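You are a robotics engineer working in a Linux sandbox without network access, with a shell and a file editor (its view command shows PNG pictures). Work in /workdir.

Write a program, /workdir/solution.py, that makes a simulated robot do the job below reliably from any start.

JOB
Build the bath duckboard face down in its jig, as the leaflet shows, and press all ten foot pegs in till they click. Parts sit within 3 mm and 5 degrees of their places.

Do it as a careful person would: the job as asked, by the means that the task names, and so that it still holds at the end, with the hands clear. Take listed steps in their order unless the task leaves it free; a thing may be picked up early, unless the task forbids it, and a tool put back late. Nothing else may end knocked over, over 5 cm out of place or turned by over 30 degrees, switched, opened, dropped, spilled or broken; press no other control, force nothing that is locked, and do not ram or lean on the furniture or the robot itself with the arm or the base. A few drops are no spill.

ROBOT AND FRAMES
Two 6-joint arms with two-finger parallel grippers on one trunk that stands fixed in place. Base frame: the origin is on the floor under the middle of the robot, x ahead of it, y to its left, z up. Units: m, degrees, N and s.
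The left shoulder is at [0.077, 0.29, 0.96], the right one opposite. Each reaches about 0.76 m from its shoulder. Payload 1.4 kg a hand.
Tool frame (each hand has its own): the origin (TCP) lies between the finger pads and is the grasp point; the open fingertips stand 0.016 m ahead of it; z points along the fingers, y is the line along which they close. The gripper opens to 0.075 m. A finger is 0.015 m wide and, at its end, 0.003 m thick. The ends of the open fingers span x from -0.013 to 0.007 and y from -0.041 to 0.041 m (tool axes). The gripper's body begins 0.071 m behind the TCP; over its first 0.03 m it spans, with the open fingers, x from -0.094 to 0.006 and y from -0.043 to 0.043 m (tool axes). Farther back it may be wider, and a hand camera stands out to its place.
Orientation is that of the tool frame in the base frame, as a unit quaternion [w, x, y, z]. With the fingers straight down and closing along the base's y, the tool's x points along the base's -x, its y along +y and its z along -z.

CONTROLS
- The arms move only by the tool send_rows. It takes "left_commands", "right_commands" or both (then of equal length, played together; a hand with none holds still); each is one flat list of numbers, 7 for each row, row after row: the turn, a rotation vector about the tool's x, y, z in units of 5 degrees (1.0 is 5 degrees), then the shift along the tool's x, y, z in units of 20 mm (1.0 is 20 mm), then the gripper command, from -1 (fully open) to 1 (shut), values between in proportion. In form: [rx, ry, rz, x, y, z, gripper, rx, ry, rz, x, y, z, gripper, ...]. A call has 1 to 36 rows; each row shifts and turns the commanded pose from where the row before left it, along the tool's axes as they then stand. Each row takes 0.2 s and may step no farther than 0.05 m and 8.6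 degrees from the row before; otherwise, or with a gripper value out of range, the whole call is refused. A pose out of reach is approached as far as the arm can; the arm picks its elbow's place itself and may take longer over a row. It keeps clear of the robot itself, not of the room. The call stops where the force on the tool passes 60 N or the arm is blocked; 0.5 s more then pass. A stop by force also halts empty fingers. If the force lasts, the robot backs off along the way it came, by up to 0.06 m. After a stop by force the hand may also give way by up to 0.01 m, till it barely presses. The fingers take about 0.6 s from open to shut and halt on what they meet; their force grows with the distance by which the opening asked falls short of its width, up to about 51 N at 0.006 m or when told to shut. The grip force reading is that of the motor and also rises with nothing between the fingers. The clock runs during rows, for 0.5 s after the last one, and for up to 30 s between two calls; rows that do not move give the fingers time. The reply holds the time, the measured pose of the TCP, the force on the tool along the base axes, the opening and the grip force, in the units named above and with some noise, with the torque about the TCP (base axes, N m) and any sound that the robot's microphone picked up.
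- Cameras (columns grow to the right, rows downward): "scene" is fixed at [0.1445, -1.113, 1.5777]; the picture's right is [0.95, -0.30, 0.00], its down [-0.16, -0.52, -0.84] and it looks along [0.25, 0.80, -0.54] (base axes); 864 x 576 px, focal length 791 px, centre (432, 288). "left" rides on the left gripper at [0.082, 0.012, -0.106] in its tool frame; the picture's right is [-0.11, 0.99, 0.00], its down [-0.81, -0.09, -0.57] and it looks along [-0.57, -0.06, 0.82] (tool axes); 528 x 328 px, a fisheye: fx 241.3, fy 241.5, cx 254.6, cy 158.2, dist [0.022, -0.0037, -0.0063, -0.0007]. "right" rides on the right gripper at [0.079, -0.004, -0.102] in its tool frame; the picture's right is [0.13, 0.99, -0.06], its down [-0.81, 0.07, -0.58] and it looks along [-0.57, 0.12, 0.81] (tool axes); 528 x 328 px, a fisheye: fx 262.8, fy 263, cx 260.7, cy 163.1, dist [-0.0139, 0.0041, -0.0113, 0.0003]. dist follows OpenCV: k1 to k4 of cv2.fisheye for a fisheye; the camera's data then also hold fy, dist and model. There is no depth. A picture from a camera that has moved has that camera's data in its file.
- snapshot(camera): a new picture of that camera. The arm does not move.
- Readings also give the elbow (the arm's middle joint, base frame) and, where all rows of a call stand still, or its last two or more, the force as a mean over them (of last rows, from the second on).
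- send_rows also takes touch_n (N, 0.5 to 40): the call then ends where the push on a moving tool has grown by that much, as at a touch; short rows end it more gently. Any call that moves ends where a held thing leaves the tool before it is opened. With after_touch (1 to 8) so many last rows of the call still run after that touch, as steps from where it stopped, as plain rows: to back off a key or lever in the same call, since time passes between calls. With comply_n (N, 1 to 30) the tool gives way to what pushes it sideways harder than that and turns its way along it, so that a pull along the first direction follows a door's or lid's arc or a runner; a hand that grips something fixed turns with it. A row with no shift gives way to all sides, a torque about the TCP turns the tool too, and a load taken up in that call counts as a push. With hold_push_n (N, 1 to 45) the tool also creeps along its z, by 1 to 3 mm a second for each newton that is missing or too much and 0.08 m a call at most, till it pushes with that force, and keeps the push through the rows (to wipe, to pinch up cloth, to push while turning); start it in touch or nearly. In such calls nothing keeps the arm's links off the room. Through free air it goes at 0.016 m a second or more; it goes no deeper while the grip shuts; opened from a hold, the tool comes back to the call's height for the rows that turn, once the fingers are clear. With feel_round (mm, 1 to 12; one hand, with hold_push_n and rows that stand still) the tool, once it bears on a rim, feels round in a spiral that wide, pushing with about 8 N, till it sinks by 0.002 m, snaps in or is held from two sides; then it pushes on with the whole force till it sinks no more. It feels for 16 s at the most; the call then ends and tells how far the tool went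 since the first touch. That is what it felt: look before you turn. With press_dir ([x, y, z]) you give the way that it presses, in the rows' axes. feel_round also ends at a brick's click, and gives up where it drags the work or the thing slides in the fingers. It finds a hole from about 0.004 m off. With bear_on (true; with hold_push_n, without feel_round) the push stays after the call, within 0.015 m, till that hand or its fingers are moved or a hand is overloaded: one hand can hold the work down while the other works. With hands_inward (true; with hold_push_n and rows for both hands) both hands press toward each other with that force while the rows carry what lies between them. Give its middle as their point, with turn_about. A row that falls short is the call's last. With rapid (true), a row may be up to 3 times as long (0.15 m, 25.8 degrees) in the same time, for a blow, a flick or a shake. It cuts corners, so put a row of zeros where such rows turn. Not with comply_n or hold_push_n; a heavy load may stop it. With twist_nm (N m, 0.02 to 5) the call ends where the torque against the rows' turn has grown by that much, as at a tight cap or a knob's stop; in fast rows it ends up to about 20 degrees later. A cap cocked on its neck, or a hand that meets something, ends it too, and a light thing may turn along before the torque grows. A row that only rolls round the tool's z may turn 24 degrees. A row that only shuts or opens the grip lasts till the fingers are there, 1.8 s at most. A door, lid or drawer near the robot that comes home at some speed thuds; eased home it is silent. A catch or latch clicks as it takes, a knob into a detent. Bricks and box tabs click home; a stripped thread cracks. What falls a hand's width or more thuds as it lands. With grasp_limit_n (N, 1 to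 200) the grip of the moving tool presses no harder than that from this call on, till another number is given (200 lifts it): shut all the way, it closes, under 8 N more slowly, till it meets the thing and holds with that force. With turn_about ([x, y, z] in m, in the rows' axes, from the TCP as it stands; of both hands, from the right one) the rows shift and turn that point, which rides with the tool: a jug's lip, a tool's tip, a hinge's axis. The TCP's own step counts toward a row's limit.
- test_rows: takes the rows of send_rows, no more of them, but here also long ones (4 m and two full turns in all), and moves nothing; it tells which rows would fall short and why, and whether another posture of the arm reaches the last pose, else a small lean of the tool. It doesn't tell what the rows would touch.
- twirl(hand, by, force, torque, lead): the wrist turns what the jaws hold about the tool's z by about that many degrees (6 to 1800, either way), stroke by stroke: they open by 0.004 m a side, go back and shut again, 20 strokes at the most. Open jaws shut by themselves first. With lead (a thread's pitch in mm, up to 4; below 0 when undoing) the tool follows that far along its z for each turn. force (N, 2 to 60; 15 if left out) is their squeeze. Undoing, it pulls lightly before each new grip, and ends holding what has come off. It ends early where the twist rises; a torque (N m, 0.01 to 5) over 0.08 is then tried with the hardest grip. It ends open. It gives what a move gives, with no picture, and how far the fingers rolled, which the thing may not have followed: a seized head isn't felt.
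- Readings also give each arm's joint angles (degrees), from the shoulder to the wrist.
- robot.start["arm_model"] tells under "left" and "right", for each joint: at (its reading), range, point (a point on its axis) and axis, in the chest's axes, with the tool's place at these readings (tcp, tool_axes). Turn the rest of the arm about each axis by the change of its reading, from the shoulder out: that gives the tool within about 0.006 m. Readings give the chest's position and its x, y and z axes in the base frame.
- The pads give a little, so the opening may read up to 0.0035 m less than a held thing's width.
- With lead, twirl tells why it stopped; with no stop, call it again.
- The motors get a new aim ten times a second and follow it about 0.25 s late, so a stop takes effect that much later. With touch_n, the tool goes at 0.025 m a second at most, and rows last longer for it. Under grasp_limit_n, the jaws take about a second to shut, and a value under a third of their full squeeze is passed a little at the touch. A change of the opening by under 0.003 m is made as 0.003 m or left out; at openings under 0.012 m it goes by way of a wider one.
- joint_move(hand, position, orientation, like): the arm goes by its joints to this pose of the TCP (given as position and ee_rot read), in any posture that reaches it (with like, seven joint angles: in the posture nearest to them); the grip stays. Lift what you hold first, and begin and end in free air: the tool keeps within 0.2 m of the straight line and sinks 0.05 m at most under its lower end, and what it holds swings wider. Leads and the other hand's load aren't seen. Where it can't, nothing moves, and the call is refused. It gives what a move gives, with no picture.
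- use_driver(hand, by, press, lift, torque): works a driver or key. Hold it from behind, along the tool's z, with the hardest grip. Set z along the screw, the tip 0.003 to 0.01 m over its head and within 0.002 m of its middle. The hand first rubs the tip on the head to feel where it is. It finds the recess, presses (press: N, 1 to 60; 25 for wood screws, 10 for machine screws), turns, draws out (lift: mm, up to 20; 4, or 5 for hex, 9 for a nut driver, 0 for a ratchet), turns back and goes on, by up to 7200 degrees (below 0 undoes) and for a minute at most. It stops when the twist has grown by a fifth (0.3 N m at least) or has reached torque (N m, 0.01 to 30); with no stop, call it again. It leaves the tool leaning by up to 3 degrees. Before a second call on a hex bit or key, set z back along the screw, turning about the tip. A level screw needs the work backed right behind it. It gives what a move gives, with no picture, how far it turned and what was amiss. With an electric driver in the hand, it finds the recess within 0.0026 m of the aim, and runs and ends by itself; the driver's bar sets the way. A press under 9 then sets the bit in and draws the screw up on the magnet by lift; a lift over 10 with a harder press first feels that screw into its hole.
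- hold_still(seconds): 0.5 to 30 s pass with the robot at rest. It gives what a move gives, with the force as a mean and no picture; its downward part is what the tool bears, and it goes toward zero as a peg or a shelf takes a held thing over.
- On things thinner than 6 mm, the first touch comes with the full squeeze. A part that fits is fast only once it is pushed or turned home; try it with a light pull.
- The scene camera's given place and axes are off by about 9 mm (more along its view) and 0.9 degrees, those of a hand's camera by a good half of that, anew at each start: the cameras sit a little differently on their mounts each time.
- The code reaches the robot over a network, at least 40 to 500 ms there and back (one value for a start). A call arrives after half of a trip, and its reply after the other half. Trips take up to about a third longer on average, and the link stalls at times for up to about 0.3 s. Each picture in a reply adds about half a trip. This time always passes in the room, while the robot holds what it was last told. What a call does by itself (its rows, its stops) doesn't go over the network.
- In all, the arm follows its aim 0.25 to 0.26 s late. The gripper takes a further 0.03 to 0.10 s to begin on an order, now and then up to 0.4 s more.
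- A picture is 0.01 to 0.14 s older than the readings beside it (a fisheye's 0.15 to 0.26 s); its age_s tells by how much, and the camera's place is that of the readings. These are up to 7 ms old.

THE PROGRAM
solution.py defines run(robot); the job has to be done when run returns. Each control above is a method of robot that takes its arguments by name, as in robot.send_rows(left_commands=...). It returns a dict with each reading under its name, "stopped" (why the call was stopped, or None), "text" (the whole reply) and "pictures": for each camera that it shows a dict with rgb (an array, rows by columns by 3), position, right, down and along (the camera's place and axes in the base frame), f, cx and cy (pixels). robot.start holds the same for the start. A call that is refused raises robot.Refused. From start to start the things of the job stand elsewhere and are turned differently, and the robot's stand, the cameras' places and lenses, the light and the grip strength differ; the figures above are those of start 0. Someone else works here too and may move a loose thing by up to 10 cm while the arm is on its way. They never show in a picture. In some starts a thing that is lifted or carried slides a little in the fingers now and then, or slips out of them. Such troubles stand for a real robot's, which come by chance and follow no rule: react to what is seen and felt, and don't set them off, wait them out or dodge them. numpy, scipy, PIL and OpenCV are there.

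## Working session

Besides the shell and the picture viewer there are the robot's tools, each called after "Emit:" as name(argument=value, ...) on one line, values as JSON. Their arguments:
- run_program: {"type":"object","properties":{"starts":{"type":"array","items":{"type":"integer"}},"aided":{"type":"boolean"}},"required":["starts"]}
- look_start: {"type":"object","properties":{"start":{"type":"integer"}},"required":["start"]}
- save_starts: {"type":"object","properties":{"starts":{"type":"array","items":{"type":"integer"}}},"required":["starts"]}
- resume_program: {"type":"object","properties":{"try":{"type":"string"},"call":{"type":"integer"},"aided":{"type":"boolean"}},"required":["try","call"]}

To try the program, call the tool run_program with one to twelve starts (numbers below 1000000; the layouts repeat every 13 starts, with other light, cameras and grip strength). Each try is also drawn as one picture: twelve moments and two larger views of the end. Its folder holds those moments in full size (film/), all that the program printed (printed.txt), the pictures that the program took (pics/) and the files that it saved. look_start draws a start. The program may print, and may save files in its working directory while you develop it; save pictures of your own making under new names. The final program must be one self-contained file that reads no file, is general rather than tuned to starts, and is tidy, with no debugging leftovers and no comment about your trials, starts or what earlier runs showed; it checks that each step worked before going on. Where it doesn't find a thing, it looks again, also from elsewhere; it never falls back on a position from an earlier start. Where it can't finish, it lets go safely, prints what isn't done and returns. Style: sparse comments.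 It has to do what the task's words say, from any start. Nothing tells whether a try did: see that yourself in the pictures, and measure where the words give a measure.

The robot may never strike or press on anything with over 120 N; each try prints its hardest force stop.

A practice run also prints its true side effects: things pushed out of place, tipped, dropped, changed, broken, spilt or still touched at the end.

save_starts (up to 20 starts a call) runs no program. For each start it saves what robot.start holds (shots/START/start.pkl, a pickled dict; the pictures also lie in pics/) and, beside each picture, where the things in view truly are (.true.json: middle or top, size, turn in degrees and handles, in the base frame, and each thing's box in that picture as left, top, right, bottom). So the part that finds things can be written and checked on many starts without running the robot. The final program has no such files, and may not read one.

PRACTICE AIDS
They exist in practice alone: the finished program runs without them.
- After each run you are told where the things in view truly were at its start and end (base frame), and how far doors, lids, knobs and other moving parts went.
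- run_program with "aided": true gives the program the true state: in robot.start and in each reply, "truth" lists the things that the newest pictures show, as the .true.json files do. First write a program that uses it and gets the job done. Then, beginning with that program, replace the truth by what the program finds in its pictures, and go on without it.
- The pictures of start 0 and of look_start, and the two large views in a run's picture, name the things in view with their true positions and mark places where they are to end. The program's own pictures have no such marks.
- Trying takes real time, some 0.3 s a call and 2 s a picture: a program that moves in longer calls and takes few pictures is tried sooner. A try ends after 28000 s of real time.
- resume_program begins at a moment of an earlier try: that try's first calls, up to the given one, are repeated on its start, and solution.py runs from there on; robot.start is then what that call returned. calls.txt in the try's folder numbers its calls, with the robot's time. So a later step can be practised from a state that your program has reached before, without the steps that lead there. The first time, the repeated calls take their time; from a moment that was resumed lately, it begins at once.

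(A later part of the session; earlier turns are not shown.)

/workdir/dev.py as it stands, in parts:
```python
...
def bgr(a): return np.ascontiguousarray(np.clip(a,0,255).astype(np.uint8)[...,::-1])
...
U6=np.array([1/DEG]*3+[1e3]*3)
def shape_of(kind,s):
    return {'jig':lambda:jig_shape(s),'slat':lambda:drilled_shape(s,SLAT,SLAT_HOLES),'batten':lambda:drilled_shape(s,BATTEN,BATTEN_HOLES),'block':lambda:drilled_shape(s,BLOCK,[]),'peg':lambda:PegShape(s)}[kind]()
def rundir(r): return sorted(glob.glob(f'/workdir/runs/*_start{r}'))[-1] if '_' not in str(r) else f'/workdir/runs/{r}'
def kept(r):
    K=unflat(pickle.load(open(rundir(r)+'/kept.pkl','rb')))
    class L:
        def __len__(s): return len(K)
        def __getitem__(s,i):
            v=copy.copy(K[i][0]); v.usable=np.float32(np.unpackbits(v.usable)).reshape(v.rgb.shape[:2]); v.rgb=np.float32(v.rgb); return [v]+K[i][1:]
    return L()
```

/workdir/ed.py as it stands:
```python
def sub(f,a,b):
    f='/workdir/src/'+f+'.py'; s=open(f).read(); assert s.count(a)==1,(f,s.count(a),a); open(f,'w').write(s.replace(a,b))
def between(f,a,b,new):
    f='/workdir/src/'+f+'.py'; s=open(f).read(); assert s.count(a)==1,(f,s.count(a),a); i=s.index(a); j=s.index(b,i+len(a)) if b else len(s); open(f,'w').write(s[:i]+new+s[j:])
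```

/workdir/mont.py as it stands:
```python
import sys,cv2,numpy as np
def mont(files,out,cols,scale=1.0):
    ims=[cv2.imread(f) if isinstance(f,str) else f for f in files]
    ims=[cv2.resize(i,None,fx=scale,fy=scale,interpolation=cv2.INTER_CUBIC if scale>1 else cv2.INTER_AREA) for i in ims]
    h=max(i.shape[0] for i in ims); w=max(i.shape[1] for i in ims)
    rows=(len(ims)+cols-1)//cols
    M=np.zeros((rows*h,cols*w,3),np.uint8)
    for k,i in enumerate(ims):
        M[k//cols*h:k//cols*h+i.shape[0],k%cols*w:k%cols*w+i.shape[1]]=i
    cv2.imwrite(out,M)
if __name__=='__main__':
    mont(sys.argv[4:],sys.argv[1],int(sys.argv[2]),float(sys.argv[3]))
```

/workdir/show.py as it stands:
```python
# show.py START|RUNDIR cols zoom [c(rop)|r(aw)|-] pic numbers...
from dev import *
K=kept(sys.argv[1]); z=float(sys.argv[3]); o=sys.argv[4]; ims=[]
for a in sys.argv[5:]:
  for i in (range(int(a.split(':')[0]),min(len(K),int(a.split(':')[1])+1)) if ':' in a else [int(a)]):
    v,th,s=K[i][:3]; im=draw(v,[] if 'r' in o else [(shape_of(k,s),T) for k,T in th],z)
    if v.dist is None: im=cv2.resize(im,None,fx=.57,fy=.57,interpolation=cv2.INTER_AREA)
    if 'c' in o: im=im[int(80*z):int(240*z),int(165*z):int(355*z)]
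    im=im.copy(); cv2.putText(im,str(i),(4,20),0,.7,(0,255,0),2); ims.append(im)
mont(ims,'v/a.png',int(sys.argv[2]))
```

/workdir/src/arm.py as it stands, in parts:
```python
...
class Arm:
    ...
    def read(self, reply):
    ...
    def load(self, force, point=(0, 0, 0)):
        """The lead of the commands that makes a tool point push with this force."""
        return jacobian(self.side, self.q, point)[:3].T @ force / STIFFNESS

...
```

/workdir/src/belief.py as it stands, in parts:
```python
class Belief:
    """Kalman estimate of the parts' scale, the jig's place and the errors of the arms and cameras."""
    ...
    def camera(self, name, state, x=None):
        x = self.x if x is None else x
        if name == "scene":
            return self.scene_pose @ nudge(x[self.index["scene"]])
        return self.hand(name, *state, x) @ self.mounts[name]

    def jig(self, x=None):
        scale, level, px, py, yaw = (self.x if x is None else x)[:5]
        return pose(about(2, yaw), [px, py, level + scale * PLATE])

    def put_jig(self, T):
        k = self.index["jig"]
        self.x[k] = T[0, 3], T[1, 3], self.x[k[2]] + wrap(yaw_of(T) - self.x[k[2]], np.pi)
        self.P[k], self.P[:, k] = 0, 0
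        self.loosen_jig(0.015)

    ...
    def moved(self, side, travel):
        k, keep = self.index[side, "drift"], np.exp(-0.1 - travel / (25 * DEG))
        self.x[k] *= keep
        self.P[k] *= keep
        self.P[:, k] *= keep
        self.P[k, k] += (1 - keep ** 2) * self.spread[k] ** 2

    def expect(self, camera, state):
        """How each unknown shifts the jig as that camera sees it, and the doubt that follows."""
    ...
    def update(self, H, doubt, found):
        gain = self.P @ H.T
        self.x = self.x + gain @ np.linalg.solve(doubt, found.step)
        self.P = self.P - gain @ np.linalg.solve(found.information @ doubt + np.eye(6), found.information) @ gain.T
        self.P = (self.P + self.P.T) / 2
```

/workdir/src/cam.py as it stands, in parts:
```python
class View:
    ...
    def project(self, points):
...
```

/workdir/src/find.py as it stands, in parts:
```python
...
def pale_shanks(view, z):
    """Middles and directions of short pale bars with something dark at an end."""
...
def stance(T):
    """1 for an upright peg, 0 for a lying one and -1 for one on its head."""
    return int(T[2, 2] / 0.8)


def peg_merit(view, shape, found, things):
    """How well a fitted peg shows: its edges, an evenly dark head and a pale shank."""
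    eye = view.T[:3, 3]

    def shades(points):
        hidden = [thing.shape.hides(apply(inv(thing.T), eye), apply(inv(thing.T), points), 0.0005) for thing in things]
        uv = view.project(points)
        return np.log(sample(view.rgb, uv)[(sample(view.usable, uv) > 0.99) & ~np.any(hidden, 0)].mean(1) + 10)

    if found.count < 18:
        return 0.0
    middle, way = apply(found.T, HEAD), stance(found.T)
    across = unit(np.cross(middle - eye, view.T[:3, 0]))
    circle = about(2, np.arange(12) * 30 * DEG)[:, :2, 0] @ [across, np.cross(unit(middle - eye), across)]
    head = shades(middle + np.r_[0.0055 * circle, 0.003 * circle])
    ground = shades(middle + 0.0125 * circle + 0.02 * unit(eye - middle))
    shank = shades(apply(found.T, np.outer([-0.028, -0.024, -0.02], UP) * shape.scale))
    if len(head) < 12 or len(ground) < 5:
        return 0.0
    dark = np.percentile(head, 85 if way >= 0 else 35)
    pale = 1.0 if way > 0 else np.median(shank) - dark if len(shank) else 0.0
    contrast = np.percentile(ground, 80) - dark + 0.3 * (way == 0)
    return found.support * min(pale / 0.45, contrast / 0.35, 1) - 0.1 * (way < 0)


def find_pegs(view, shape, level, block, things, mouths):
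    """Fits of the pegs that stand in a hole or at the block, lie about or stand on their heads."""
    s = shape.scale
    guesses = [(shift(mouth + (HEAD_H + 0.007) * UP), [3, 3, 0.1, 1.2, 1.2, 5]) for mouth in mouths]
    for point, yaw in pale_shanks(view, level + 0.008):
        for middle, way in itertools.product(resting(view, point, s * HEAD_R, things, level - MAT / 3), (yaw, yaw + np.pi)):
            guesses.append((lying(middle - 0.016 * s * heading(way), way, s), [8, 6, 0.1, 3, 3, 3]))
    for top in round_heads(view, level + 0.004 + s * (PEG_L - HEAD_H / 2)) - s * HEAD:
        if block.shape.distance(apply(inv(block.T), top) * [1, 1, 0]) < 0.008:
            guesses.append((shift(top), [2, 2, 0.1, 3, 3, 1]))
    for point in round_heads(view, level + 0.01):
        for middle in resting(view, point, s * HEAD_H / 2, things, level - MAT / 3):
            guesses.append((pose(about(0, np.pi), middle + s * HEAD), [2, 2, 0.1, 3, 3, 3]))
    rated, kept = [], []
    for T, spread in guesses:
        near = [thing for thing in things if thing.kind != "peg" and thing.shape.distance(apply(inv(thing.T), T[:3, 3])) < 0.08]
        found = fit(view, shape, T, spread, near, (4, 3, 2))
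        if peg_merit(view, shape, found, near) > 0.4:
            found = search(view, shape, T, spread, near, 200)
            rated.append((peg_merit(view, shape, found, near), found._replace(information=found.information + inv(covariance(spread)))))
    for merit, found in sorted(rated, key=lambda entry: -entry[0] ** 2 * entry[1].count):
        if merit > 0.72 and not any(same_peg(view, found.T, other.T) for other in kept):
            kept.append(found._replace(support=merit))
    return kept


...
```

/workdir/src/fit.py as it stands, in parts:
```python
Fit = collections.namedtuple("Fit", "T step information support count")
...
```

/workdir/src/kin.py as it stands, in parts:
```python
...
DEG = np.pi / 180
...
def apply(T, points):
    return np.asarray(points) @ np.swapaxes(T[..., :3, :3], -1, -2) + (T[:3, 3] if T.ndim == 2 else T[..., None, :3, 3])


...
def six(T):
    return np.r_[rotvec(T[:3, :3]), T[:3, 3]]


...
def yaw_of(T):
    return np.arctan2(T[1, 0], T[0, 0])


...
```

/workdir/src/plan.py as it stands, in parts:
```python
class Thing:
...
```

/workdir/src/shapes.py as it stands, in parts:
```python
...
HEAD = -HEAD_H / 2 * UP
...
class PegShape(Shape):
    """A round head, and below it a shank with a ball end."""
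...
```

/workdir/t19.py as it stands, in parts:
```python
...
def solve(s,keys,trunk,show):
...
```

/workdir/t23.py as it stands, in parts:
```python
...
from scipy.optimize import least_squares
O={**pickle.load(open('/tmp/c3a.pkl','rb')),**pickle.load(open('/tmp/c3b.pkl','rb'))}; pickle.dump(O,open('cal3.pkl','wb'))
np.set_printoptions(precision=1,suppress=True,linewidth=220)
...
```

```bash
cd /workdir && cat > t25.py <<'E'
# replay the EKF on run 023's calibration views with the drift refreshed between views
from dev import *
O=pickle.load(open('cal3.pkl','rb'))
np.set_printoptions(precision=1,suppress=True,linewidth=220)
for s,(Tj,sc,mounts,D) in O.items():
    B=Belief(np.eye(4)); B.mounts=mounts; B.x[1]=Tj[2,3]-.01; B.x[4]=yaw_of(B.camera(D[0][0],(D[0][1],0))@D[0][2]); B.put_jig(Tj); M=[];S=[]
    for side,q,rel,info,_ in D:
        B.moved(side,1.0); H,doubt=B.expect(side,(q,0)); rel=rel.copy(); rel[:3,3]*=B.scale/sc
        step=six(inv(B.jig())@B.camera(side,(q,0))@rel); step=np.linalg.solve(info+inv(doubt),info@step)
        M.append(step@inv(doubt)@step); S.append(step*U6); B.update(H,doubt,Fit(None,step,info,1,1))
    print(s,np.array(M).round(),'ds%',round(100*(B.scale-sc),1))
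    if s in(8,):
        for d,st in zip(D,S): print('   ',d[0],d[1]/DEG,st)
E
python t25.py; python t23.py 2>&1 | grep -v snapshot | cut -c1-260 | grep -A4 "^8 \|^7 \|^5 \|^11 "
```

```text
0 [1. 1. 0. 3. 3. 5. 3. 2. 1. 1. 0. 1. 1. 1.] ds% 0.6
1 [1. 1. 0. 1. 1. 2. 4. 4. 1. 1. 0. 1. 3. 1.] ds% 0.1
2 [5. 1. 1. 1. 6. 3. 1. 6. 2. 1. 2. 3. 4. 1.] ds% 0.6
3 [4. 5. 1. 3. 3. 3. 5. 6. 2. 2. 1. 2. 1. 3.] ds% 0.5
5 [4. 2. 3. 1. 2. 2. 1. 6. 7. 7. 2. 2. 1. 4.] ds% 0.5
7 [ 4.  5. 13. 15. 13.  2.  2.  3.  1.  2.  1.  4.  2.  2.] ds% 0.6
8 [ 0.  1.  0.  1.  1.  4.  1.  8. 32.  6.  3. 15.  4.  8.] ds% 0.6
    left [-15.5  40.4  62.8  72.1   0.3  -5.8] [ 1.3 -0.2 -1.9  3.8  6.4  0.8]
    left [-24.5  52.4  55.2  76.8   8.6  65.2] [-0.2  0.1  0.1 -0.5 -3.   1.2]
    left [-15.2  62.4  40.6  77.4   0.1  -4.9] [ 0.1 -0.  -0.1  0.1 -0.5 -0.8]
    left [  2.6  56.3  52.3  74.4 -22.1 -55.1] [ 0.3 -0.2  0.1 -0.4 -0.6  0. ]
    left [ 47.7   1.7 141.2  19.9 -52.7  71.7] [ 0.2  0.3  0.1 -1.7 -1.9 -3.4]
    left [-54.6  39.7  76.4  60.3  14.7 -82.6] [ 0.1  0.1 -0.1  1.6 -1.6 -0.3]
    left [ 33.4  35.1 103.5  75.5   2.7   4.5] [ 0.1  0.1 -0.1 -0.  -1.   0.2]
    right [ 60.5  58.5  42.6  59.2 -19.5 -89.3] [  2.1   2.9   2.4 -33.6  -2.   13.7]
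    right [35.9 65.6 35.3 56.  18.4 96.1] [ 1.9  0.5  0.4  1.5 11.5  1.3]
    right [ 58.6  70.1  32.7  56.5 -13.9 -91.4] [ 0.1 -0.2 -0.1 -1.4 -0.1 -1.4]
    right [ 60.5  67.1  37.1  56.7 -19.4 -89.2] [-0.2 -0.1 -0.2  0.3 -1.8 -0.8]
    right [  3.    7.8 133.8  32.3  55.3 -89.6] [ 1.1 -0.  -0.8  2.  -0.6  1.8]
    right [ 28.1   3.  149.5 -30.4 -21.1  14.7] [-0.6 -0.4 -0.3  3.  -0.  -4.2]
    right [ 22.8  31.6 109.4  67.4  13.   16.7] [-0.1  0.   0.   0.6 -4.4 -1.6]
9 [0. 1. 1. 2. 4. 2. 1. 4. 6. 2. 0. 2. 9. 2.] ds% 0.3
10 [0. 0. 0. 1. 1. 2. 1. 3. 1. 0. 1. 2. 5. 1.] ds% 0.1
11 [1. 3. 8. 4. 6. 1. 4. 5. 0. 1. 0. 6. 2. 1.] ds% 0.8
12 [1. 1. 1. 1. 1. 0. 1. 2. 1. 0. 0. 2. 3. 1.] ds% 0.5
5 chi [ 6.  3.  7.  2.  1.  3.  3. 90.  1.  7.  5.  3.  1.  5.] prior 21.0 ds% 0.4 jig [ 1.2 -8.2  0.9]
    base [-0.2 -0.6  0.   2.4  1.   0. ] joints [ 0.9  0.2  0.3  2.3 -1.5 -2.8] sag [ 0.   0.7  1.4  3.9 -4.5 -0. ] tool [-0.1  0.  -0.1 -0.7  0.3 -1.4]
    base [ 0.  -0.7  0.  -2.1 -1.  -0. ] joints [ 1.   0.1 -0.2  0.3 -1.9 -1.9] sag [ 0.   0.9  0.   1.4 -5.7  0. ] tool [-0.2 -0.  -0.1 -1.4  0.4 -1.1]
     OUT 7 q [ 62.9  63.2  33.6  59.8 -21.9 -97. ] dq [-0.06, -0.59, 2.33, -1.55, -0.03, -0.08] dp [ 0.1 -1.3 -5.4]
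7 chi [93. 11. 11. 26.  2.  2.  4.  4.  4.  1.  2.  1.  3.  6.] prior 37.0 ds% 0.6 jig [-1.6 -6.4  2.9]
    base [-0.5 -0.7  0.   1.   0.1  0.3] joints [ 0.7  1.1 -0.8  3.8 -1.7  1.7] sag [-0.   1.9  0.1  1.3 -5.1  0. ] tool [-0.4 -0.1 -0.1 -0.   0.5  0.6]
    base [-0.2 -0.5  0.  -0.9 -0.2 -0.3] joints [ 0.1 -0.3  0.5  0.2 -0.1  3. ] sag [ 0.   0.9  1.6  3.2 -5.5  0. ] tool [ 0.  -0.1 -0.1 -1.   0.3 -2.1]
     OUT 0 q [-23.7  45.7  52.4  72.3   0.3  -3.9] dq [0.38, 0.82, -1.66, 0.55, 0.03, 0.16] dp [4.4 1.6 0.7]
     OUT 3 q [-11.8  58.8  41.1  75.7 -13.6 -61.5] dq [-0.17, -1.14, 2.31, -1.29, -0.05, 0.12] dp [-2.5 -1.  -0.6]
8 chi [ 5.  3.  0.  3.  2.  2.  2. 11. 89.  4.  6.  1.  8.  7.] prior 35.0 ds% 0.6 jig [ 1.9 -7.3 -5.5]
    base [-0.  -0.7 -0.  -1.9  3.1  0.1] joints [-0.8  0.5 -0.2  1.  -0.2 -1.6] sag [ 0.   0.8  0.9  3.2 -5.1 -0. ] tool [-0.1  0.1 -0.1 -0.8  0.2 -2.6]
    base [ 0.3 -1.1 -0.   2.2 -2.8 -0.1] joints [-1.  -0.1  0.2  4.1 -0.1  2.5] sag [-0.   2.1  2.4  3.  -4.9  0. ] tool [ 0.2 -0.2  0.2 -0.1 -0.8 -1.9]
     OUT 8 q [35.9 65.6 35.3 56.  18.4 96.1] dq [0.28, -2.67, 5.47, -2.86, -0.16, 0.52] dp [-5.4 -0.9 -1.3]
9 chi [ 3.  1.  2.  1.  5.  1.  2.  1. 22.  0.  1.  3. 14.  3.] prior 15.0 ds% 0.4 jig [-0.4 -2.1 -4.8]
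--
11 chi [ 3.  8. 23.  2.  7.  0.  7.  1.  1.  1.  0.  3.  1.  3.] prior 13.0 ds% 0.7 jig [ 0.2 -4.5  1.9]
    base [-0.  -0.9  0.   1.6 -0.4 -0.8] joints [ 0.3  0.3 -0.   2.   1.  -4.7] sag [-0.   1.   1.3  3.1 -5.6  0. ] tool [-0.  -0.1 -0.1 -1.   0.1 -1.4]
    base [-0.1 -1.   0.  -1.4  0.4  0.8] joints [ 1.1  0.   0.2 -0.7 -1.9 -3. ] sag [ 0.   1.2  1.3  2.6 -5.  -0. ] tool [ 0.1  0.  -0.  -0.9  0.1 -1.4]
     OUT 2 q [-27.1  66.   33.1  77.1  -1.5  12.9] dq [-0.11, -2.08, 4.24, -2.36, -0.04, 0.12] dp [-2.8  0.4 -0.9]
12 chi [2. 1. 1. 1. 1. 1. 2. 1. 1. 1. 1. 2. 3. 1.] prior 10.0 ds% 0.4 jig [ 1.5 -5.4 -3.6]
```

```bash
cd /workdir
awk '{c=substr($1,2)+0} c>=495 && c<=600' runs/023_start8/notes.txt | grep "found peg\|HOP\|refit peg\|at grasp" | cut -c1-130 | head -40; python show.py 023_start8 3 1.1 r 107 115 116 119 121 125
```

```text
c495 t1518 p106 HOP L [635.2 -101.1 745.3] right tilt 40.00 lean 0.00 open 32.00 lay-by
c499 t1541 p107   refit peg 0.00 0 [0.00 0.00 0.00 0.00 0.00 0.00]
c513 t1583 p113 found peg L [688.8 -13.1 741.9] [-0.77 0.63 0.02] 0.80 45
c515 t1591 p114 found peg L [704.2 -7.8 740.1] [-0.88 0.45 0.16] 0.79 50
c515 t1591 p114 HOP L [708.6 -10.0 739.3] right tilt 40.24 lean 24.00 open 32.00 lay-by
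c517 t1604 p115   refit peg 0.60 33 [2.5 -4.3 -0.00 3.5 1.1 -0.73]
c519 t1610 p115 at grasp [-0.89 -0.88 0.27 -6.0 4.3 0.36] dz 5.39
c524 t1623 p116 found peg L [709.5 7.8 742.5] [-0.96 0.24 0.11] 0.76 42
c524 t1623 p116 HOP L [714.4 6.6 741.9] left tilt 40.24 lean -24.00 open 20.00 lay-by
c528 t1646 p117   refit peg 0.78 43 [0.56 -8.7 -0.00 -2.7 1.5 0.91]
c530 t1653 p117 at grasp [0.51 -0.82 -0.08 -2.6 -3.4 0.32] dz 2.88
c536 t1670 p118 found peg L [699.7 -12.9 743.4] [-0.77 0.64 0.00] 0.78 43
c536 t1670 p118 HOP L [703.6 -16.1 743.4] right tilt 47.42 lean 16.00 open 32.00 lay-by
c541 t1698 p119   refit peg 0.55 30 [-0.42 -2.5 -0.00 -0.93 -1.4 -0.91]
c545 t1709 p120 found peg L [700.9 -10.4 742.0] [-0.74 0.67 0.01] 0.78 43
c545 t1709 p120 HOP L [704.6 -13.7 741.9] right tilt 40.24 lean 24.00 open 32.00 lay-by
c547 t1721 p121   refit peg 0.57 32 [-1.5 -2.8 -0.00 1.6 1.4 0.08]
c549 t1727 p121 at grasp [-0.40 -0.54 0.18 -4.8 3.1 -1.4] dz 5.29
c554 t1740 p122 found peg L [700.9 -11.2 742.2] [-0.75 0.66 0.03] 0.75 41
c554 t1740 p122 HOP L [704.7 -14.5 742.1] right tilt 40.24 lean 24.00 open 32.00 lay-by
c556 t1753 p123   refit peg 0.60 33 [2.4 -2.8 0.00 0.17 0.98 1.6]
c558 t1759 p123 at grasp [-0.79 -1.0 0.09 -7.5 4.7 -0.19] dz 6.91
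c563 t1773 p124 found peg L [706.8 -5.4 740.6] [-0.84 0.55 0.00] 0.93 51
c563 t1773 p124 HOP L [711.0 -8.1 740.6] right tilt 44.41 lean 24.00 open 20.00 lay-by
c565 t1785 p125   refit peg 0.71 39 [2.8 -8.4 -0.00 -1.6 -0.05 1.2]
c567 t1792 p125 at grasp [-0.48 -0.40 0.07 -4.3 3.8 0.82] dz 4.06
c572 t1805 p126 found peg L [713.8 5.4 741.5] [-0.81 0.59 -0.05] 0.89 49
c572 t1805 p126 HOP L [717.8 2.5 741.7] right tilt 44.41 lean -24.00 open 46.00 lay-by
c575 t1822 p127   refit peg 0.48 27 [-0.21 -0.39 0.00 -1.8 -0.50 9.6]
c582 t1847 p128 found peg L [711.1 1.7 741.5] [-0.82 0.56 -0.07] 0.89 50
c582 t1847 p128 HOP L [715.3 -1.1 741.9] right tilt 44.41 lean 24.00 open 20.00 lay-by
c587 t1876 p129   refit peg 0.61 34 [0.66 -5.1 -0.00 -1.6 -1.6 -0.32]
c589 t1882 p129 at grasp [-0.47 -0.69 0.35 -3.5 1.7 0.86] dz 2.61
c596 t1909 p130 found peg L [709.5 2.4 739.7] [-0.76 0.60 -0.24] 0.96 54
c596 t1909 p130 HOP L [713.3 -0.62 740.9] right tilt 44.41 lean 24.00 open 32.00 lay-by
```

View /workdir/v/a.png

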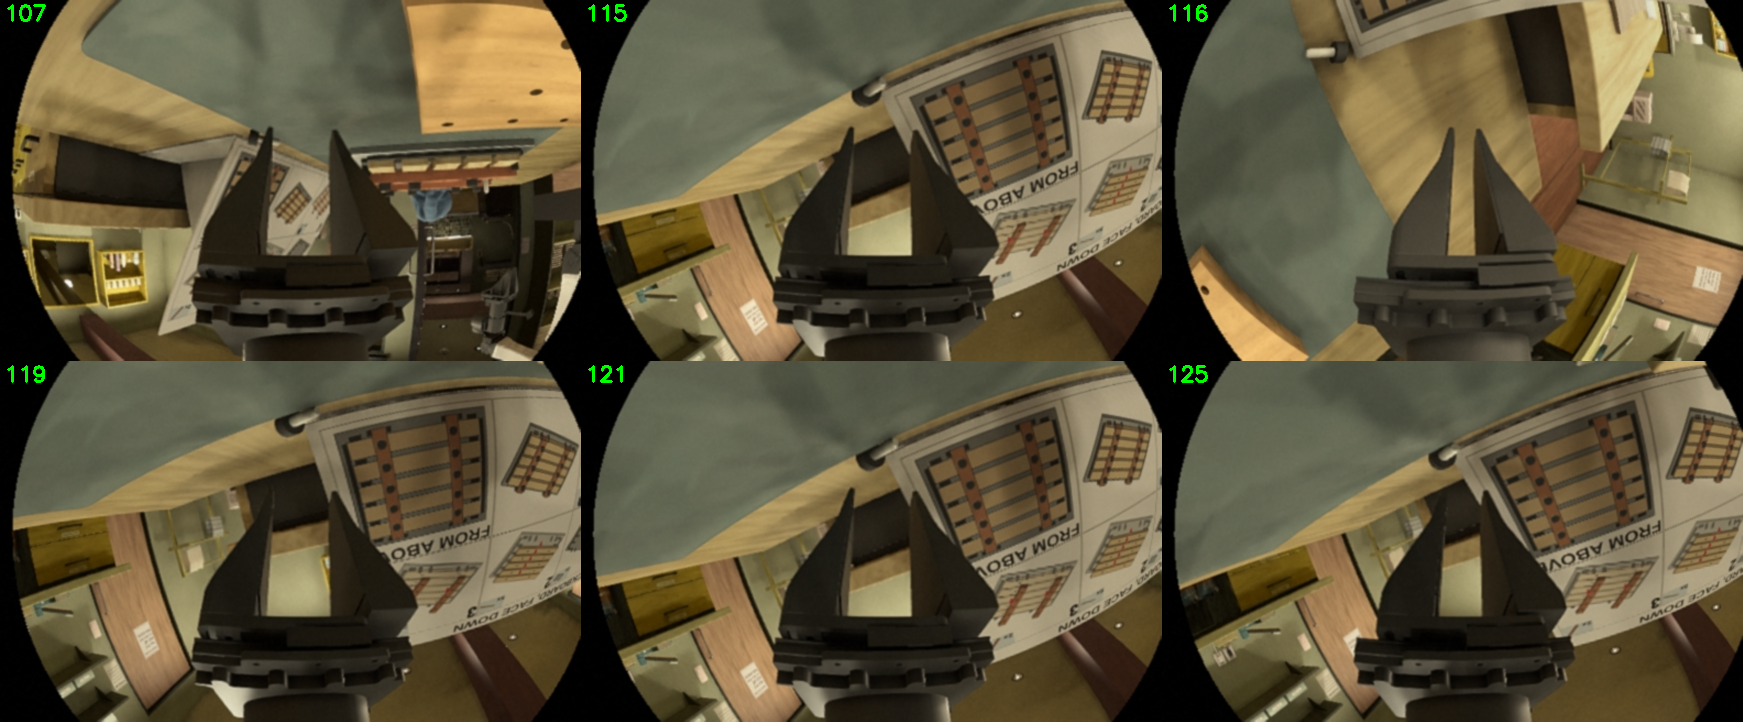

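```bash
cd /workdir && cat > t26.py <<'E'
import re,glob,numpy as np,sys
for d in sorted(glob.glob(f'runs/{sys.argv[1]}_start*'),key=lambda d:int(d.split('start')[1])):
    R=[]
    for l in open(d+'/notes.txt'):
        w=l.split()
        if len(w)>6 and w[3]=='jig' and float(w[5])>0: R.append((float(w[5]),int(w[6]),float(w[-1])))
    R=np.array(R); n=R[:,1]/R[:,0]; k=n>55
    print(d[-8:],k.sum(),'support pct',np.percentile(R[k,0],[0,2,10,50]).round(2),'maha',np.sort(R[k&(R[:,0]>.6),2][15:])[-3:])
E
python t26.py 023; grep -h -o "[^|]\{0,100\}out of reach.\{0,80\}" runs/024*/printed.txt runs/024*/notes.txt runs/025*/notes.txt| head -3;  grep -h -o ".\{0,100\}other arm.\{0,80\}" runs/0*/printed.txt runs/0*/notes.txt | head -3; awk '{c=substr($1,2)+0} c<=75' runs/023_start4/notes.txt | grep " jig " | cut -c1-100
```

```text
3_start0 67 support pct [0.54 0.56 0.65 0.79] maha [27.73 32.75 41.28]
3_start1 74 support pct [0.46 0.53 0.65 0.73] maha [ 3.86  5.21 10.69]
3_start2 87 support pct [0.53 0.56 0.61 0.8 ] maha [ 7.74  8.02 11.08]
3_start3 95 support pct [0.44 0.46 0.54 0.67] maha [5.09 7.77 9.81]
3_start4 530 support pct [0.05 0.07 0.09 0.13] maha []
3_start5 113 support pct [0.57 0.59 0.67 0.8 ] maha [15.32 17.6  19.11]
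3_start7 65 support pct [0.36 0.36 0.38 0.89] maha [0.03 0.03 0.04]
3_start8 86 support pct [0.27 0.41 0.64 0.81] maha [6.38 7.91 9.77]
3_start9 73 support pct [0.51 0.52 0.62 0.77] maha [3.34 4.09 4.61]
_start10 63 support pct [0.55 0.59 0.7  0.87] maha [2.62 3.25 4.13]
_start11 124 support pct [0.1  0.3  0.54 0.72] maha [ 8.23  8.95 23.51]
_start12 112 support pct [0.45 0.48 0.65 0.77] maha [4.29 5.35 6.  ]
wrist [10.0 45.0 45.0 89.0 0.00 0.00] [-0.10 -0.32 2.0 -2.1 0.10 -0.20] 1.0 ['right hand out of reach, approached as far as the arm can: row 2 (row 2: joint 4 at its end (1 is at th
c8 t17 p-1 SAID right hand out of reach, approached as far as the arm can: row 1 (row 1: the arm would meet the other a
c62 t140 p-1 SAID right hand out of reach, approached as far as the arm can: row 2 (row 2: the arm is stretched; short by
AID right hand out of reach, approached as far as the arm can: row 1 (row 1: the arm would meet the other arm; short by 0.043 m and 8.0 degrees)
c4 t6 p0   jig scene 0.91 247 [-0.28 -0.43 -0.01 27.2 33.2 -30.5] 1.36
c12 t32 p1   jig left 0.92 268 [2.2 -1.1 2.0 -3.1 4.3 10.8] 2.57
c12 t32 p2   jig left 0.92 158 [0.26 -0.09 -0.12 -0.41 -0.06 0.09] 1.77
c12 t32 p3   jig left 0.91 205 [-0.06 0.11 0.00 1.2 -0.46 -0.07] 6.63
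c12 t32 p4   jig left 0.93 234 [0.18 -0.12 -0.02 -1.6 -1.1 -0.76] 14.37
c15 t44 p5   jig left 0.66 217 [0.50 -0.06 0.10 -2.8 1.2 0.87] 3.89
c18 t55 p6   jig left 0.68 46 [-0.10 -0.14 0.10 0.62 -0.85 -0.87] 0.61
c21 t66 p7   jig left 0.65 137 [0.04 -0.15 0.12 -0.08 0.47 0.37] 0.46
c33 t110 p8   jig right 0.95 278 [0.54 -0.99 -2.8 15.2 12.4 4.3] 5.06
c33 t110 p9   jig right 0.98 253 [-0.91 -0.33 0.13 -4.5 -0.34 -1.4] 10.19
c33 t110 p10   jig right 0.95 221 [-0.07 -0.11 -0.00 0.05 0.47 -0.56] 3.66
c33 t110 p11   jig right 0.13 33 [-0.00 -0.05 0.00 0.27 0.01 -0.45] 1.05
c36 t122 p12   jig right 0.37 114 [-0.01 -0.02 -0.91 9.2 10.5 -0.68] 23.13
c38 t128 p13   jig right 0.38 121 [-0.06 0.03 -0.99 8.2 8.7 -1.8] 15.77
c40 t133 p14   jig right 0.41 131 [-0.08 0.09 -0.98 8.8 9.1 -0.94] 17.24
c43 t143 p15   jig scene 0.19 49 [0.05 -0.02 -0.01 0.13 0.06 0.21] 0.36
c45 t151 p16   jig left 0.19 36 [0.64 0.20 0.32 -4.3 4.2 -0.82] 13.99
c50 t167 p17   jig left 0.07 9 [0.14 0.14 0.08 -0.74 0.99 -0.86] 1.41
c52 t171 p18   jig left 0.12 13 [0.25 0.09 0.08 -0.54 1.5 -0.92] 2.03
c54 t174 p19   jig left 0.09 10 [0.20 0.10 0.07 -0.63 1.2 -0.74] 1.40
c56 t179 p20   jig left 0.14 14 [0.12 0.20 0.03 -1.6 1.0 -0.97] 2.23
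c58 t182 p21   jig left 0.10 10 [0.04 0.22 0.02 -1.4 0.41 -1.2] 1.99
c60 t186 p22   jig left 0.09 9 [0.15 0.12 0.03 -0.71 1.0 -0.86] 1.32
c62 t189 p23   jig left 0.09 9 [0.04 0.26 0.05 -1.7 0.57 -1.4] 2.85
c64 t192 p24   jig left 0.08 8 [0.10 0.17 0.02 -1.0 0.69 -0.99] 1.47
c66 t196 p25   jig left 0.10 11 [0.19 -0.04 0.10 0.21 1.4 -0.19] 0.86
c68 t200 p26   jig left 0.07 8 [0.08 0.15 0.03 -1.0 0.64 -0.82] 1.07
c70 t204 p27   jig left 0.11 11 [0.08 0.17 0.11 -1.5 1.1 -1.0] 1.99
c72 t208 p28   jig left 0.12 12 [0.11 0.16 0.24 -1.9 1.6 -0.95] 2.89
c74 t211 p29   jig left 0.09 9 [0.01 0.13 0.08 -1.3 0.70 -0.65] 1.00
```

```bash
cd /workdir && cat dev.py; grep "found peg" runs/023_start12/notes.txt | cut -c1-120 | head -14; python show.py 023_start12 3 1.1 r 129 131 130 142 143 87
```

```text
import pickle,json,glob,sys,os
for f in [f for f in 'kin cam shapes fit find belief arm plan world job pegs debug'.split() if os.path.exists(f'/workdir/src/{f}.py')]:
    exec(open(f'/workdir/src/{f}.py').read())
from mont import mont
np.set_printoptions(precision=4,suppress=True,linewidth=170)
def truth(s):
    th={}
    for c in ['scene','left','right']:
        for t in json.load(open(f'/workdir/shots/{s}/pics/000_{c}.true.json'))['things']: th[(t['name'],tuple(t['centre']))]=t
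    return list(th.values())
def start(s): return pickle.load(open(f'/workdir/shots/{s}/start.pkl','rb'))
def bgr(a): return np.ascontiguousarray(np.clip(a,0,255).astype(np.uint8)[...,::-1])
def tool0(st,side):
    m=st['arm_model'][side]
    return pose(Rotation.from_matrix(np.array(m['tool_axes']).T).as_matrix(), np.array(m['tcp']) + [0, 0, 0.96])
def survey(s):
    d=pickle.load(open(f'/workdir/runs/007_start{s}/log.pkl','rb'))
    return d['start'],[e for e in d['log'] if e['kind']=='pic']

def qread(r,side):
    a=np.array(r[side+'_joint angles'])[[0,1,3,4,5,6]]; a[4]-=90
    q=a*DEG*([-1,1,1,1,1,-1] if side=='left' else [1,1,1,1,-1,1])
    T=forward(side,q);J=jacobian(side,q); w=r[side+'_ee_rot']
    e=np.r_[(r[side+'_position']-T[:3,3])/1e-4,rotvec(Rotation.from_quat(w[1:]+w[:1]).as_matrix()@T[:3,:3].T)/8e-4,np.zeros(6)]
    return q+np.linalg.lstsq(np.r_[J[:3]/1e-4,J[3:]/8e-4,np.eye(6)/6e-4],e,rcond=None)[0]
def draw(v,items,k=2,mask=False):
    im=cv2.resize(bgr(v.rgb*(0.6+0.4*v.usable[...,None]) if mask else v.rgb),None,fx=k,fy=k,interpolation=cv2.INTER_CUBIC)
    for S,T in items:
        for u in (trace(v,S,T)[1]+0.5)*k-0.5: cv2.circle(im,tuple(int(round(x*8)) for x in u),8,(0,0,255),-1,cv2.LINE_AA,3)
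    return im
def jig_truth(th):
    j=[t for t in th if 'jig' in t['name']][0]; s=(j['size'][0]+j['size'][1])/0.51
    return pose(rot([0,0,j['yaw']*DEG]),j['centre'][:2]+[j['foot_top_z'][0]+0.010*s]),s
U6=np.array([1/DEG]*3+[1e3]*3)
def shape_of(kind,s):
    return {'jig':lambda:jig_shape(s),'slat':lambda:drilled_shape(s,SLAT,SLAT_HOLES),'batten':lambda:drilled_shape(s,BATTEN,BATTEN_HOLES),'block':lambda:drilled_shape(s,BLOCK,[]),'peg':lambda:PegShape(s)}[kind]()
def rundir(r): return sorted(glob.glob(f'/workdir/runs/*_start{r}'))[-1] if '_' not in str(r) else f'/workdir/runs/{r}'
def kept(r):
    K=unflat(pickle.load(open(rundir(r)+'/kept.pkl','rb')))
    class L:
        def __len__(s): return len(K)
        def __getitem__(s,i):
            v=copy.copy(K[i][0]); v.usable=np.float32(np.unpackbits(v.usable)).reshape(v.rgb.shape[:2]); v.rgb=np.float32(v.rgb); return [v]+K[i][1:]
    return L()
c268 t866 p85 found peg L [392.4 -390.0 743.1] [0.85 -0.52 -0.02] 0.98 59
c268 t866 p85 found peg U [397.1 -239.4 768.7] [-0.01 0.01 -1.00] 1.00 36
c268 t866 p85 found peg U [375.5 -326.8 768.8] [-0.01 -0.01 -1.00] 1.00 36
c268 t866 p85 found peg U [386.4 -283.2 768.8] [-0.01 0.01 -1.00] 1.00 36
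c268 t866 p85 found peg U [343.6 -272.6 768.8] [-0.01 0.00 -1.00] 1.00 36
c268 t866 p85 found peg U [332.7 -316.3 768.8] [-0.01 -0.00 -1.00] 1.00 36
c268 t866 p85 found peg U [354.4 -228.9 768.7] [-0.01 0.01 -1.00] 1.00 36
c270 t872 p86 found peg L [508.5 -365.5 743.4] [0.97 0.24 0.05] 1.00 58
c276 t892 p89 found peg L [445.0 -413.1 744.8] [-0.47 0.88 0.09] 0.96 44
c278 t900 p90 found peg L [393.7 -392.4 740.9] [0.86 -0.50 0.03] 0.98 59
c280 t907 p91 found peg L [507.5 -365.2 745.8] [0.97 0.24 0.00] 0.80 50
c282 t914 p92 found peg L [447.4 -414.3 741.9] [-0.47 0.88 -0.07] 0.89 50
c475 t1446 p115 found peg U [615.1 53.0 786.2] [0.06 0.00 -1.00] 0.94 34
c496 t1504 p117 found peg U [615.0 51.6 784.0] [0.06 -0.00 -1.00] 1.00 36
```

View /workdir/v/a.png

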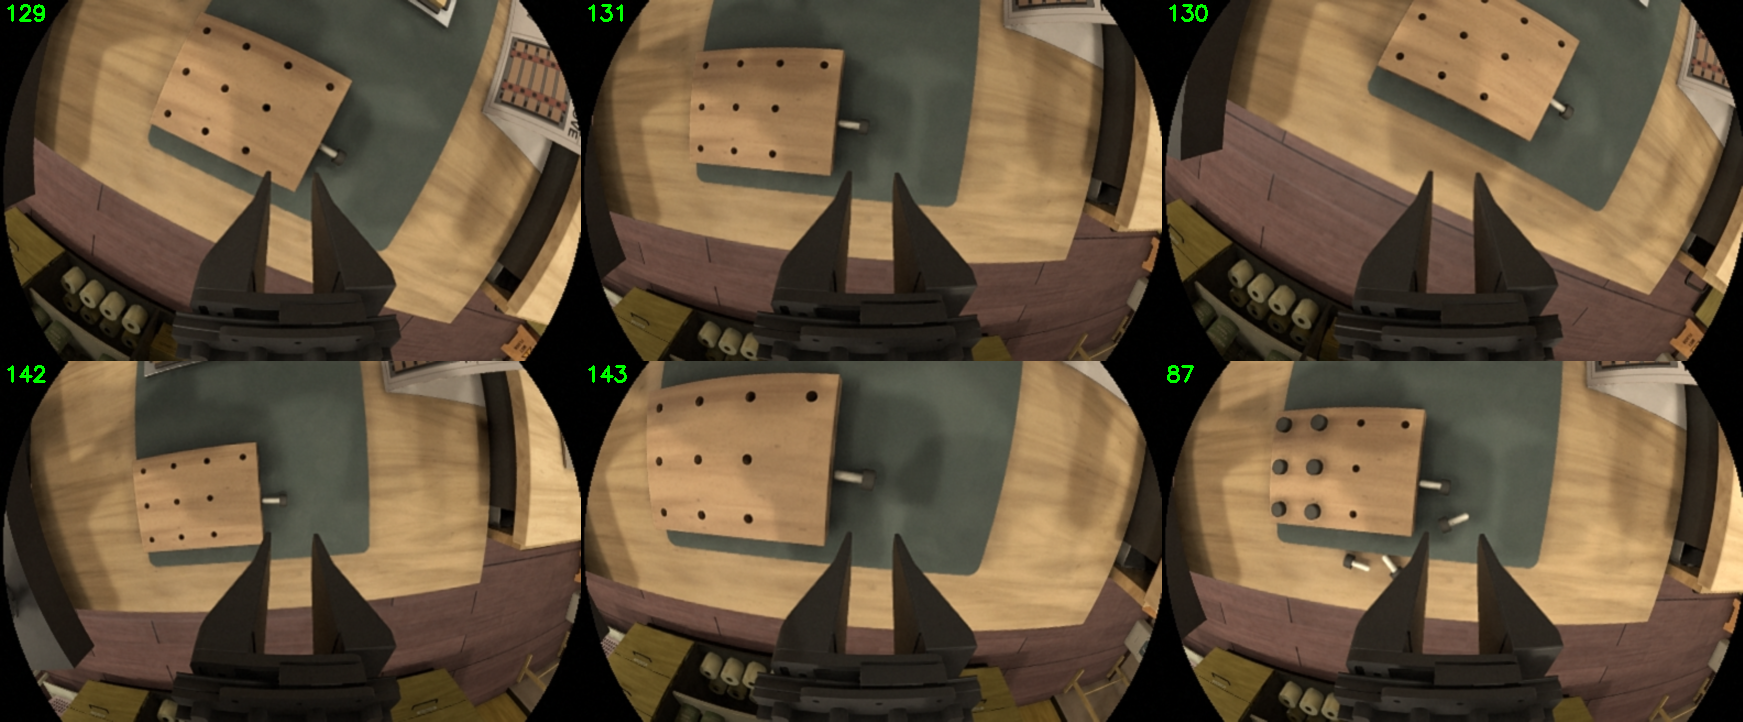

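```bash
cd /workdir && cat > t27.py <<'E'
from dev import *
import inspect
K=kept('023_start12')
src=open('src/find.py').read().replace("    return found.support * min(pale","    LOG.append((apply(found.T,HEAD)*1000,way,found.support,found.count,pale,contrast))\n    return found.support * min(pale")
LOG=[]; exec(src)
for i in (87,129,130,131,142,143):
    v,th,s,lev=K[i][:4]; things=[Thing(k,shape_of(k,s),T) for k,T in th if k!='peg']; block=[t for t in things if t.kind=='block'][0]
    LOG.clear(); F=find_pegs(v,PegShape(s),lev,block,things,[])
    print(i,[(p*1000).round() for p,y in pale_shanks(v,lev+.008) if norm(p[:2]-[.5,-.322])<.02])
    for e in LOG:
        if norm(e[0][:2]-[513,-328])<12 and e[1]==0: print('   ',e[0].round(),np.round(e[2:],2))
E
python t27.py; cat t12.py | head -50
```

```text
87 [array([ 500., -323.,  747.])]
    [ 512. -327.  745.] [ 0.85 47.    0.88  0.2 ]
    [ 512. -327.  745.] [ 0.85 47.    0.88  0.2 ]
129 [array([ 501., -325.,  748.])]
    [ 513. -328.  745.] [ 0.71 39.    0.81  0.38]
    [ 513. -328.  744.] [ 0.94 48.    0.53  0.15]
130 [array([ 500., -323.,  748.])]
    [ 514. -327.  744.] [ 0.98 47.    0.68  0.19]
    [ 514. -327.  744.] [ 0.98 47.    0.67  0.18]
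131 [array([ 503., -325.,  748.])]
    [ 514. -328.  745.] [ 0.82 49.    0.89  0.25]
    [ 514. -328.  746.] [ 0.83 50.    0.88  0.24]
142 [array([ 501., -323.,  748.])]
    [ 514. -327.  746.] [ 0.98 55.    0.8   0.26]
    [ 514. -327.  745.] [ 0.97 58.    0.81  0.27]
143 [array([ 503., -325.,  748.])]
    [ 518. -330.  746.] [ 0.55 30.    0.82  0.41]
    [ 513. -328.  745.] [ 0.84 47.    0.79  0.3 ]
from dev import *
import dev,time
cal=pickle.load(open('cal.pkl','rb'));ims=[];O={}
for s,(B,views) in cal.items():
    for v,*_ in views: v.faintest= 1 + 2 * np.percentile(np.abs(v.rgb[:, 1:] - v.rgb[:, :-1]).mean(2), 50)
    sc=B.scale; b=find_block(views[11][0],B.level,B.scale); S=PegShape(sc); BS=drilled_shape(B.scale,BLOCK,[]); line=[]; pegs=[]
    for k in (11,12,13,14):
        v=views[k][0]; f=search(v,BS,b.T,[.7,.7,3,5,5,5]); t0=time.time(); blk=Thing('block',BS,pose(about(2,yaw_of(f.T)),v.on_level(f.T[:3,3],B.level+.025*sc)))
        P=find_pegs(v,S,B.level,blk,[blk])
        line.append(f'| {len(P)}')
        im=np.pad(draw(v,[],1.5),((50,50),(50,50),(0,0)))
        for p in P:
            m=[q for q in pegs if same_peg(v,q.T,p.T)]
            if not m: pegs.append(p)
            elif p.count*p.support>m[0].count*m[0].support: pegs=[p if q is m[0] else q for q in pegs]
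            if p.support<.9 or p.T[2,2]<-.7:
                c=np.int32(v.project(apply(p.T,2*HEAD))*1.5)+50; a=im[c[1]-45:c[1]+45,c[0]-45:c[0]+45].copy()
                for u in np.int32(trace(v,S,p.T,[blk])[1][::2]*1.5+.75)+50-c+45: a[u[1]%90,u[0]%90]=(0,0,255)
                cv2.putText(a,f'{p.support*100:.0f}'+'ULD'[1-stance(p.T)]+f' {s}/{k} {p.count}',(1,10),0,.35,(255,255,0),1); ims.append((p.support,a))
    O[s]=(blk.T,[p.T for p in pegs],B.level)
    print(s,*line,round(time.time()-t0,1),len(pegs),''.join('ULD'[1-stance(p.T)] for p in pegs), ' '.join(f'{(apply(p.T,HEAD)[2]-B.level)*1000:.0f}/{np.arcsin(p.T[2,2])/DEG:.0f}' for p in pegs if not stance(p.T)))
mont([a for _,a in sorted(ims,key=lambda e:-e[0])],'v/a.png',14,1.25)
pickle.dump(O,open('pegs.pkl','wb'))
```

```bash
cd /workdir && cat > t28.py <<'E'
# all peg candidates with their features in the peg views of a run
from dev import *
import re
src=open('src/find.py').read().replace("    return found.support * min(pale","    LOG.append((found.T,way,found.support,found.count,np.percentile(head,[35,50,65,85]),np.median(shank) if len(shank) else 0,np.percentile(ground,[50,80])))\n    return found.support * min(pale").replace("contrast = np.percentile(ground, 80) - dark + 0.3 * (way == 0)","contrast = np.percentile(ground, 80) - dark + 0.6 * (way == 0)")
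LOG=[]; exec(src); O=[]
for r in sys.argv[2:]:
    K=kept(r); idx=[int(l.split()[2][1:]) for l in open(rundir(r)+'/notes.txt') if 'refit block' in l]
    for i in idx[:22]:
        v,th,s,lev=K[i][:4]; things=[Thing(k,shape_of(k,s),T) for k,T in th if k!='peg']; block=[t for t in things if t.kind=='block'][0]
        LOG.clear()
        for f in find_pegs(v,PegShape(s),lev,block,things,[]):
            e=[e for e in LOG if e[0] is f.T][-1]; c=np.int32(v.project(apply(f.T,2*HEAD)))+40
            O.append((r,i,e,np.pad(bgr(v.rgb),((40,40),(40,40),(0,0)))[c[1]-35:c[1]+35,c[0]-35:c[0]+35].copy()))
pickle.dump(O,open(sys.argv[1],'wb'))
E
export OMP_NUM_THREADS=1 OPENBLAS_NUM_THREADS=1; (python t28.py /tmp/pa.pkl 023_start{0,1,2,3,12} & python t28.py /tmp/pb.pkl 023_start{5,8,9,10,11}; wait)
cat > t29.py <<'E'
from dev import *
O=pickle.load(open('/tmp/pa.pkl','rb'))+pickle.load(open('/tmp/pb.pkl','rb')); ims=[]
for r,i,(T,way,sup,cnt,h,sh,g),im in O:
    dark=h[3] if way>=0 else h[0]; pale=1 if way>0 else sh-dark
    old=sup*min(pale/.45,(g[1]-dark+.3*(way==0))/.35,1)-.1*(way<0)
    new=sup*min(pale/.45,(g[1]-(dark if way else h[1]-.3))/.35,1)-.1*(way<0)
    if old<.86 or way<0:
        im=cv2.resize(im,None,fx=1.5,fy=1.5); cv2.putText(im,f'{old*100:.0f} {new*100:.0f} {cnt}'+'ULD'[1-way],(1,10),0,.4,(255,255,0),1); cv2.putText(im,f'{pale:.2f} {T[0,3]:.2f}',(1,100),0,.4,(255,255,0),1); ims.append((new,im))
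print(len(O),len(ims)); mont([a for _,a in sorted(ims,key=lambda e:-e[0])],'v/a.png',14)
E
python t29.py
```

```text
481 132
```

View /workdir/v/a.png

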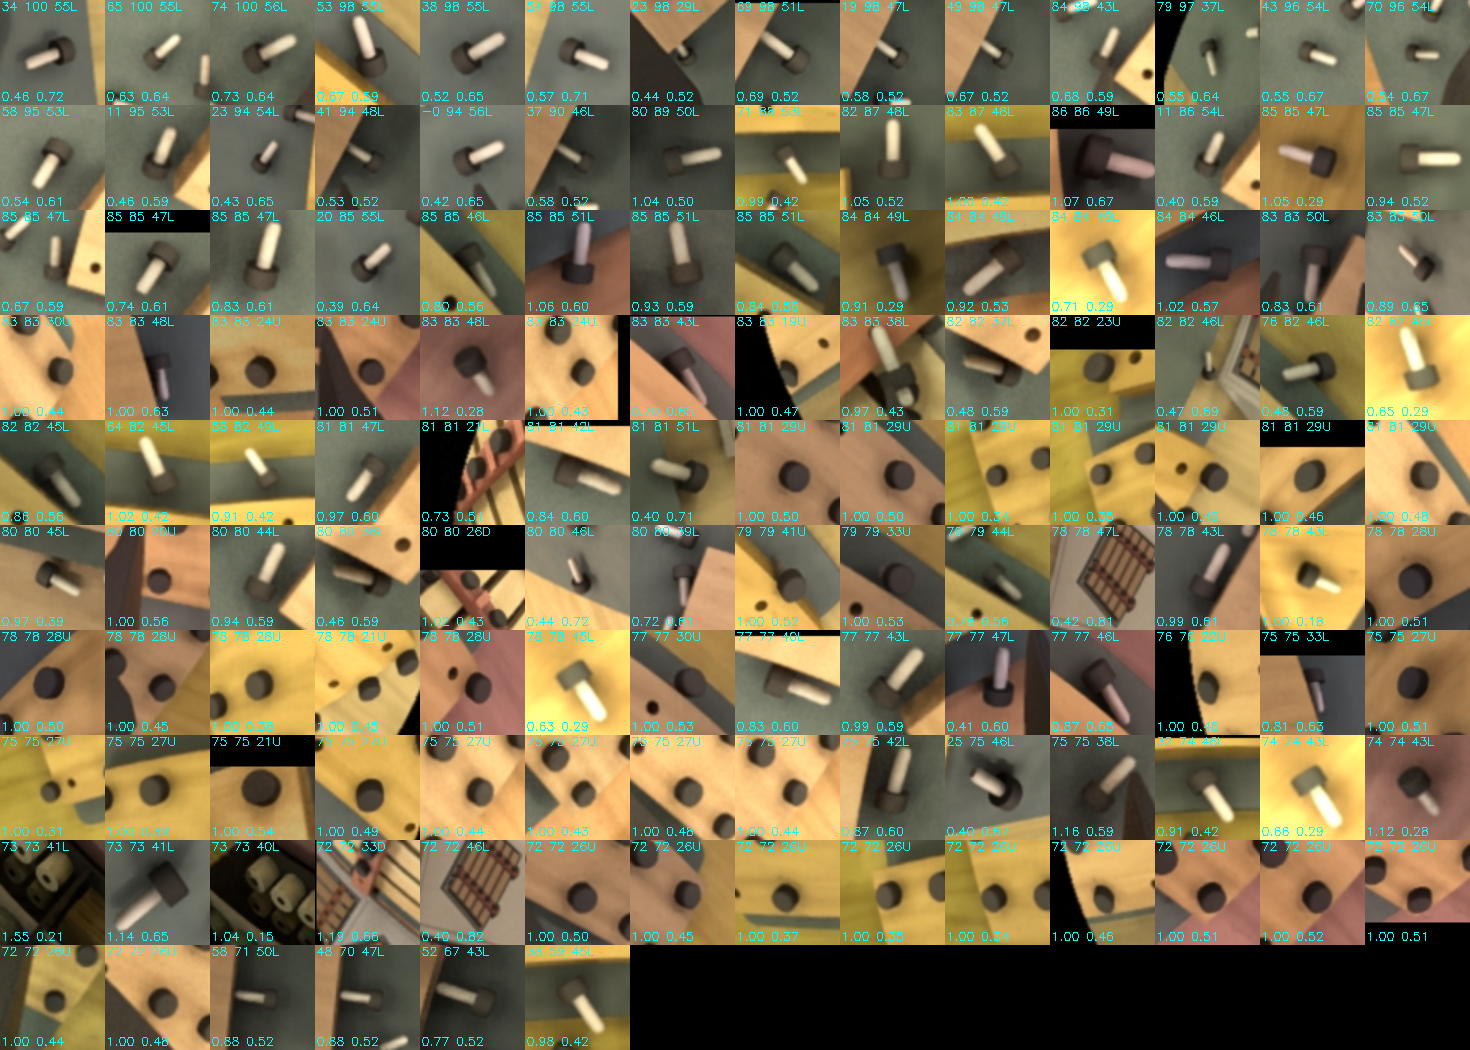

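```bash
cd /workdir && python - <<'E'
from ed import *
sub('find',"dark = np.percentile(head, 85 if way >= 0 else 35)","dark = np.percentile(head, 60 + 25 * way)")
sub('find',"- dark + 0.3 * (way == 0)","- dark + 0.6 * (way == 0)")
E
cat > t28.py <<'E'
from dev import *
exec(open('src/find.py').read().replace("merit > 0.72","merit > 0.55")); O=[]
for r in sys.argv[2:]:
    K=kept(r); idx=[int(l.split()[2][1:]) for l in open(rundir(r)+'/notes.txt') if 'refit block' in l]
    for i in idx[:22]:
        v,th,s,lev=K[i][:4]; things=[Thing(k,shape_of(k,s),T) for k,T in th if k!='peg']; block=[t for t in things if t.kind=='block'][0]
        for f in find_pegs(v,PegShape(s),lev,block,things,[]):
            c=np.int32(v.project(apply(f.T,2*HEAD)))+40
            O.append((r,i,tuple(f),norm(f.T[:3,3]-v.T[:3,3]),np.pad(bgr(v.rgb),((40,40),(40,40),(0,0)))[c[1]-35:c[1]+35,c[0]-35:c[0]+35].copy()))
pickle.dump(O,open(sys.argv[1],'wb'))
E
export OMP_NUM_THREADS=1 OPENBLAS_NUM_THREADS=1; (python t28.py /tmp/pa.pkl 023_start{0,1,2,3,12} & python t28.py /tmp/pb.pkl 023_start{5,8,9,10,11}; wait)
cat > t29.py <<'E'
from dev import *
O=pickle.load(open('/tmp/pa.pkl','rb'))+pickle.load(open('/tmp/pb.pkl','rb')); ims=[]
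for r,i,f,d,im in O:
    f=Fit(*f)
    if f.support<.76 and .22<f.T[0,3]<.78:
        im=cv2.resize(im,None,fx=1.3,fy=1.3); cv2.putText(im,f'{f.support*100:.0f} {f.count}'+'ULD'[1-stance(f.T)]+f' {d*100:.0f}',(1,10),0,.4,(255,255,0),1); ims.append((f.support,im))
print(len(O),len(ims)); mont([a for _,a in sorted(ims,key=lambda e:-e[0])][:160],'v/a.png',16)
E
python t29.py
```

```text
709 160
```

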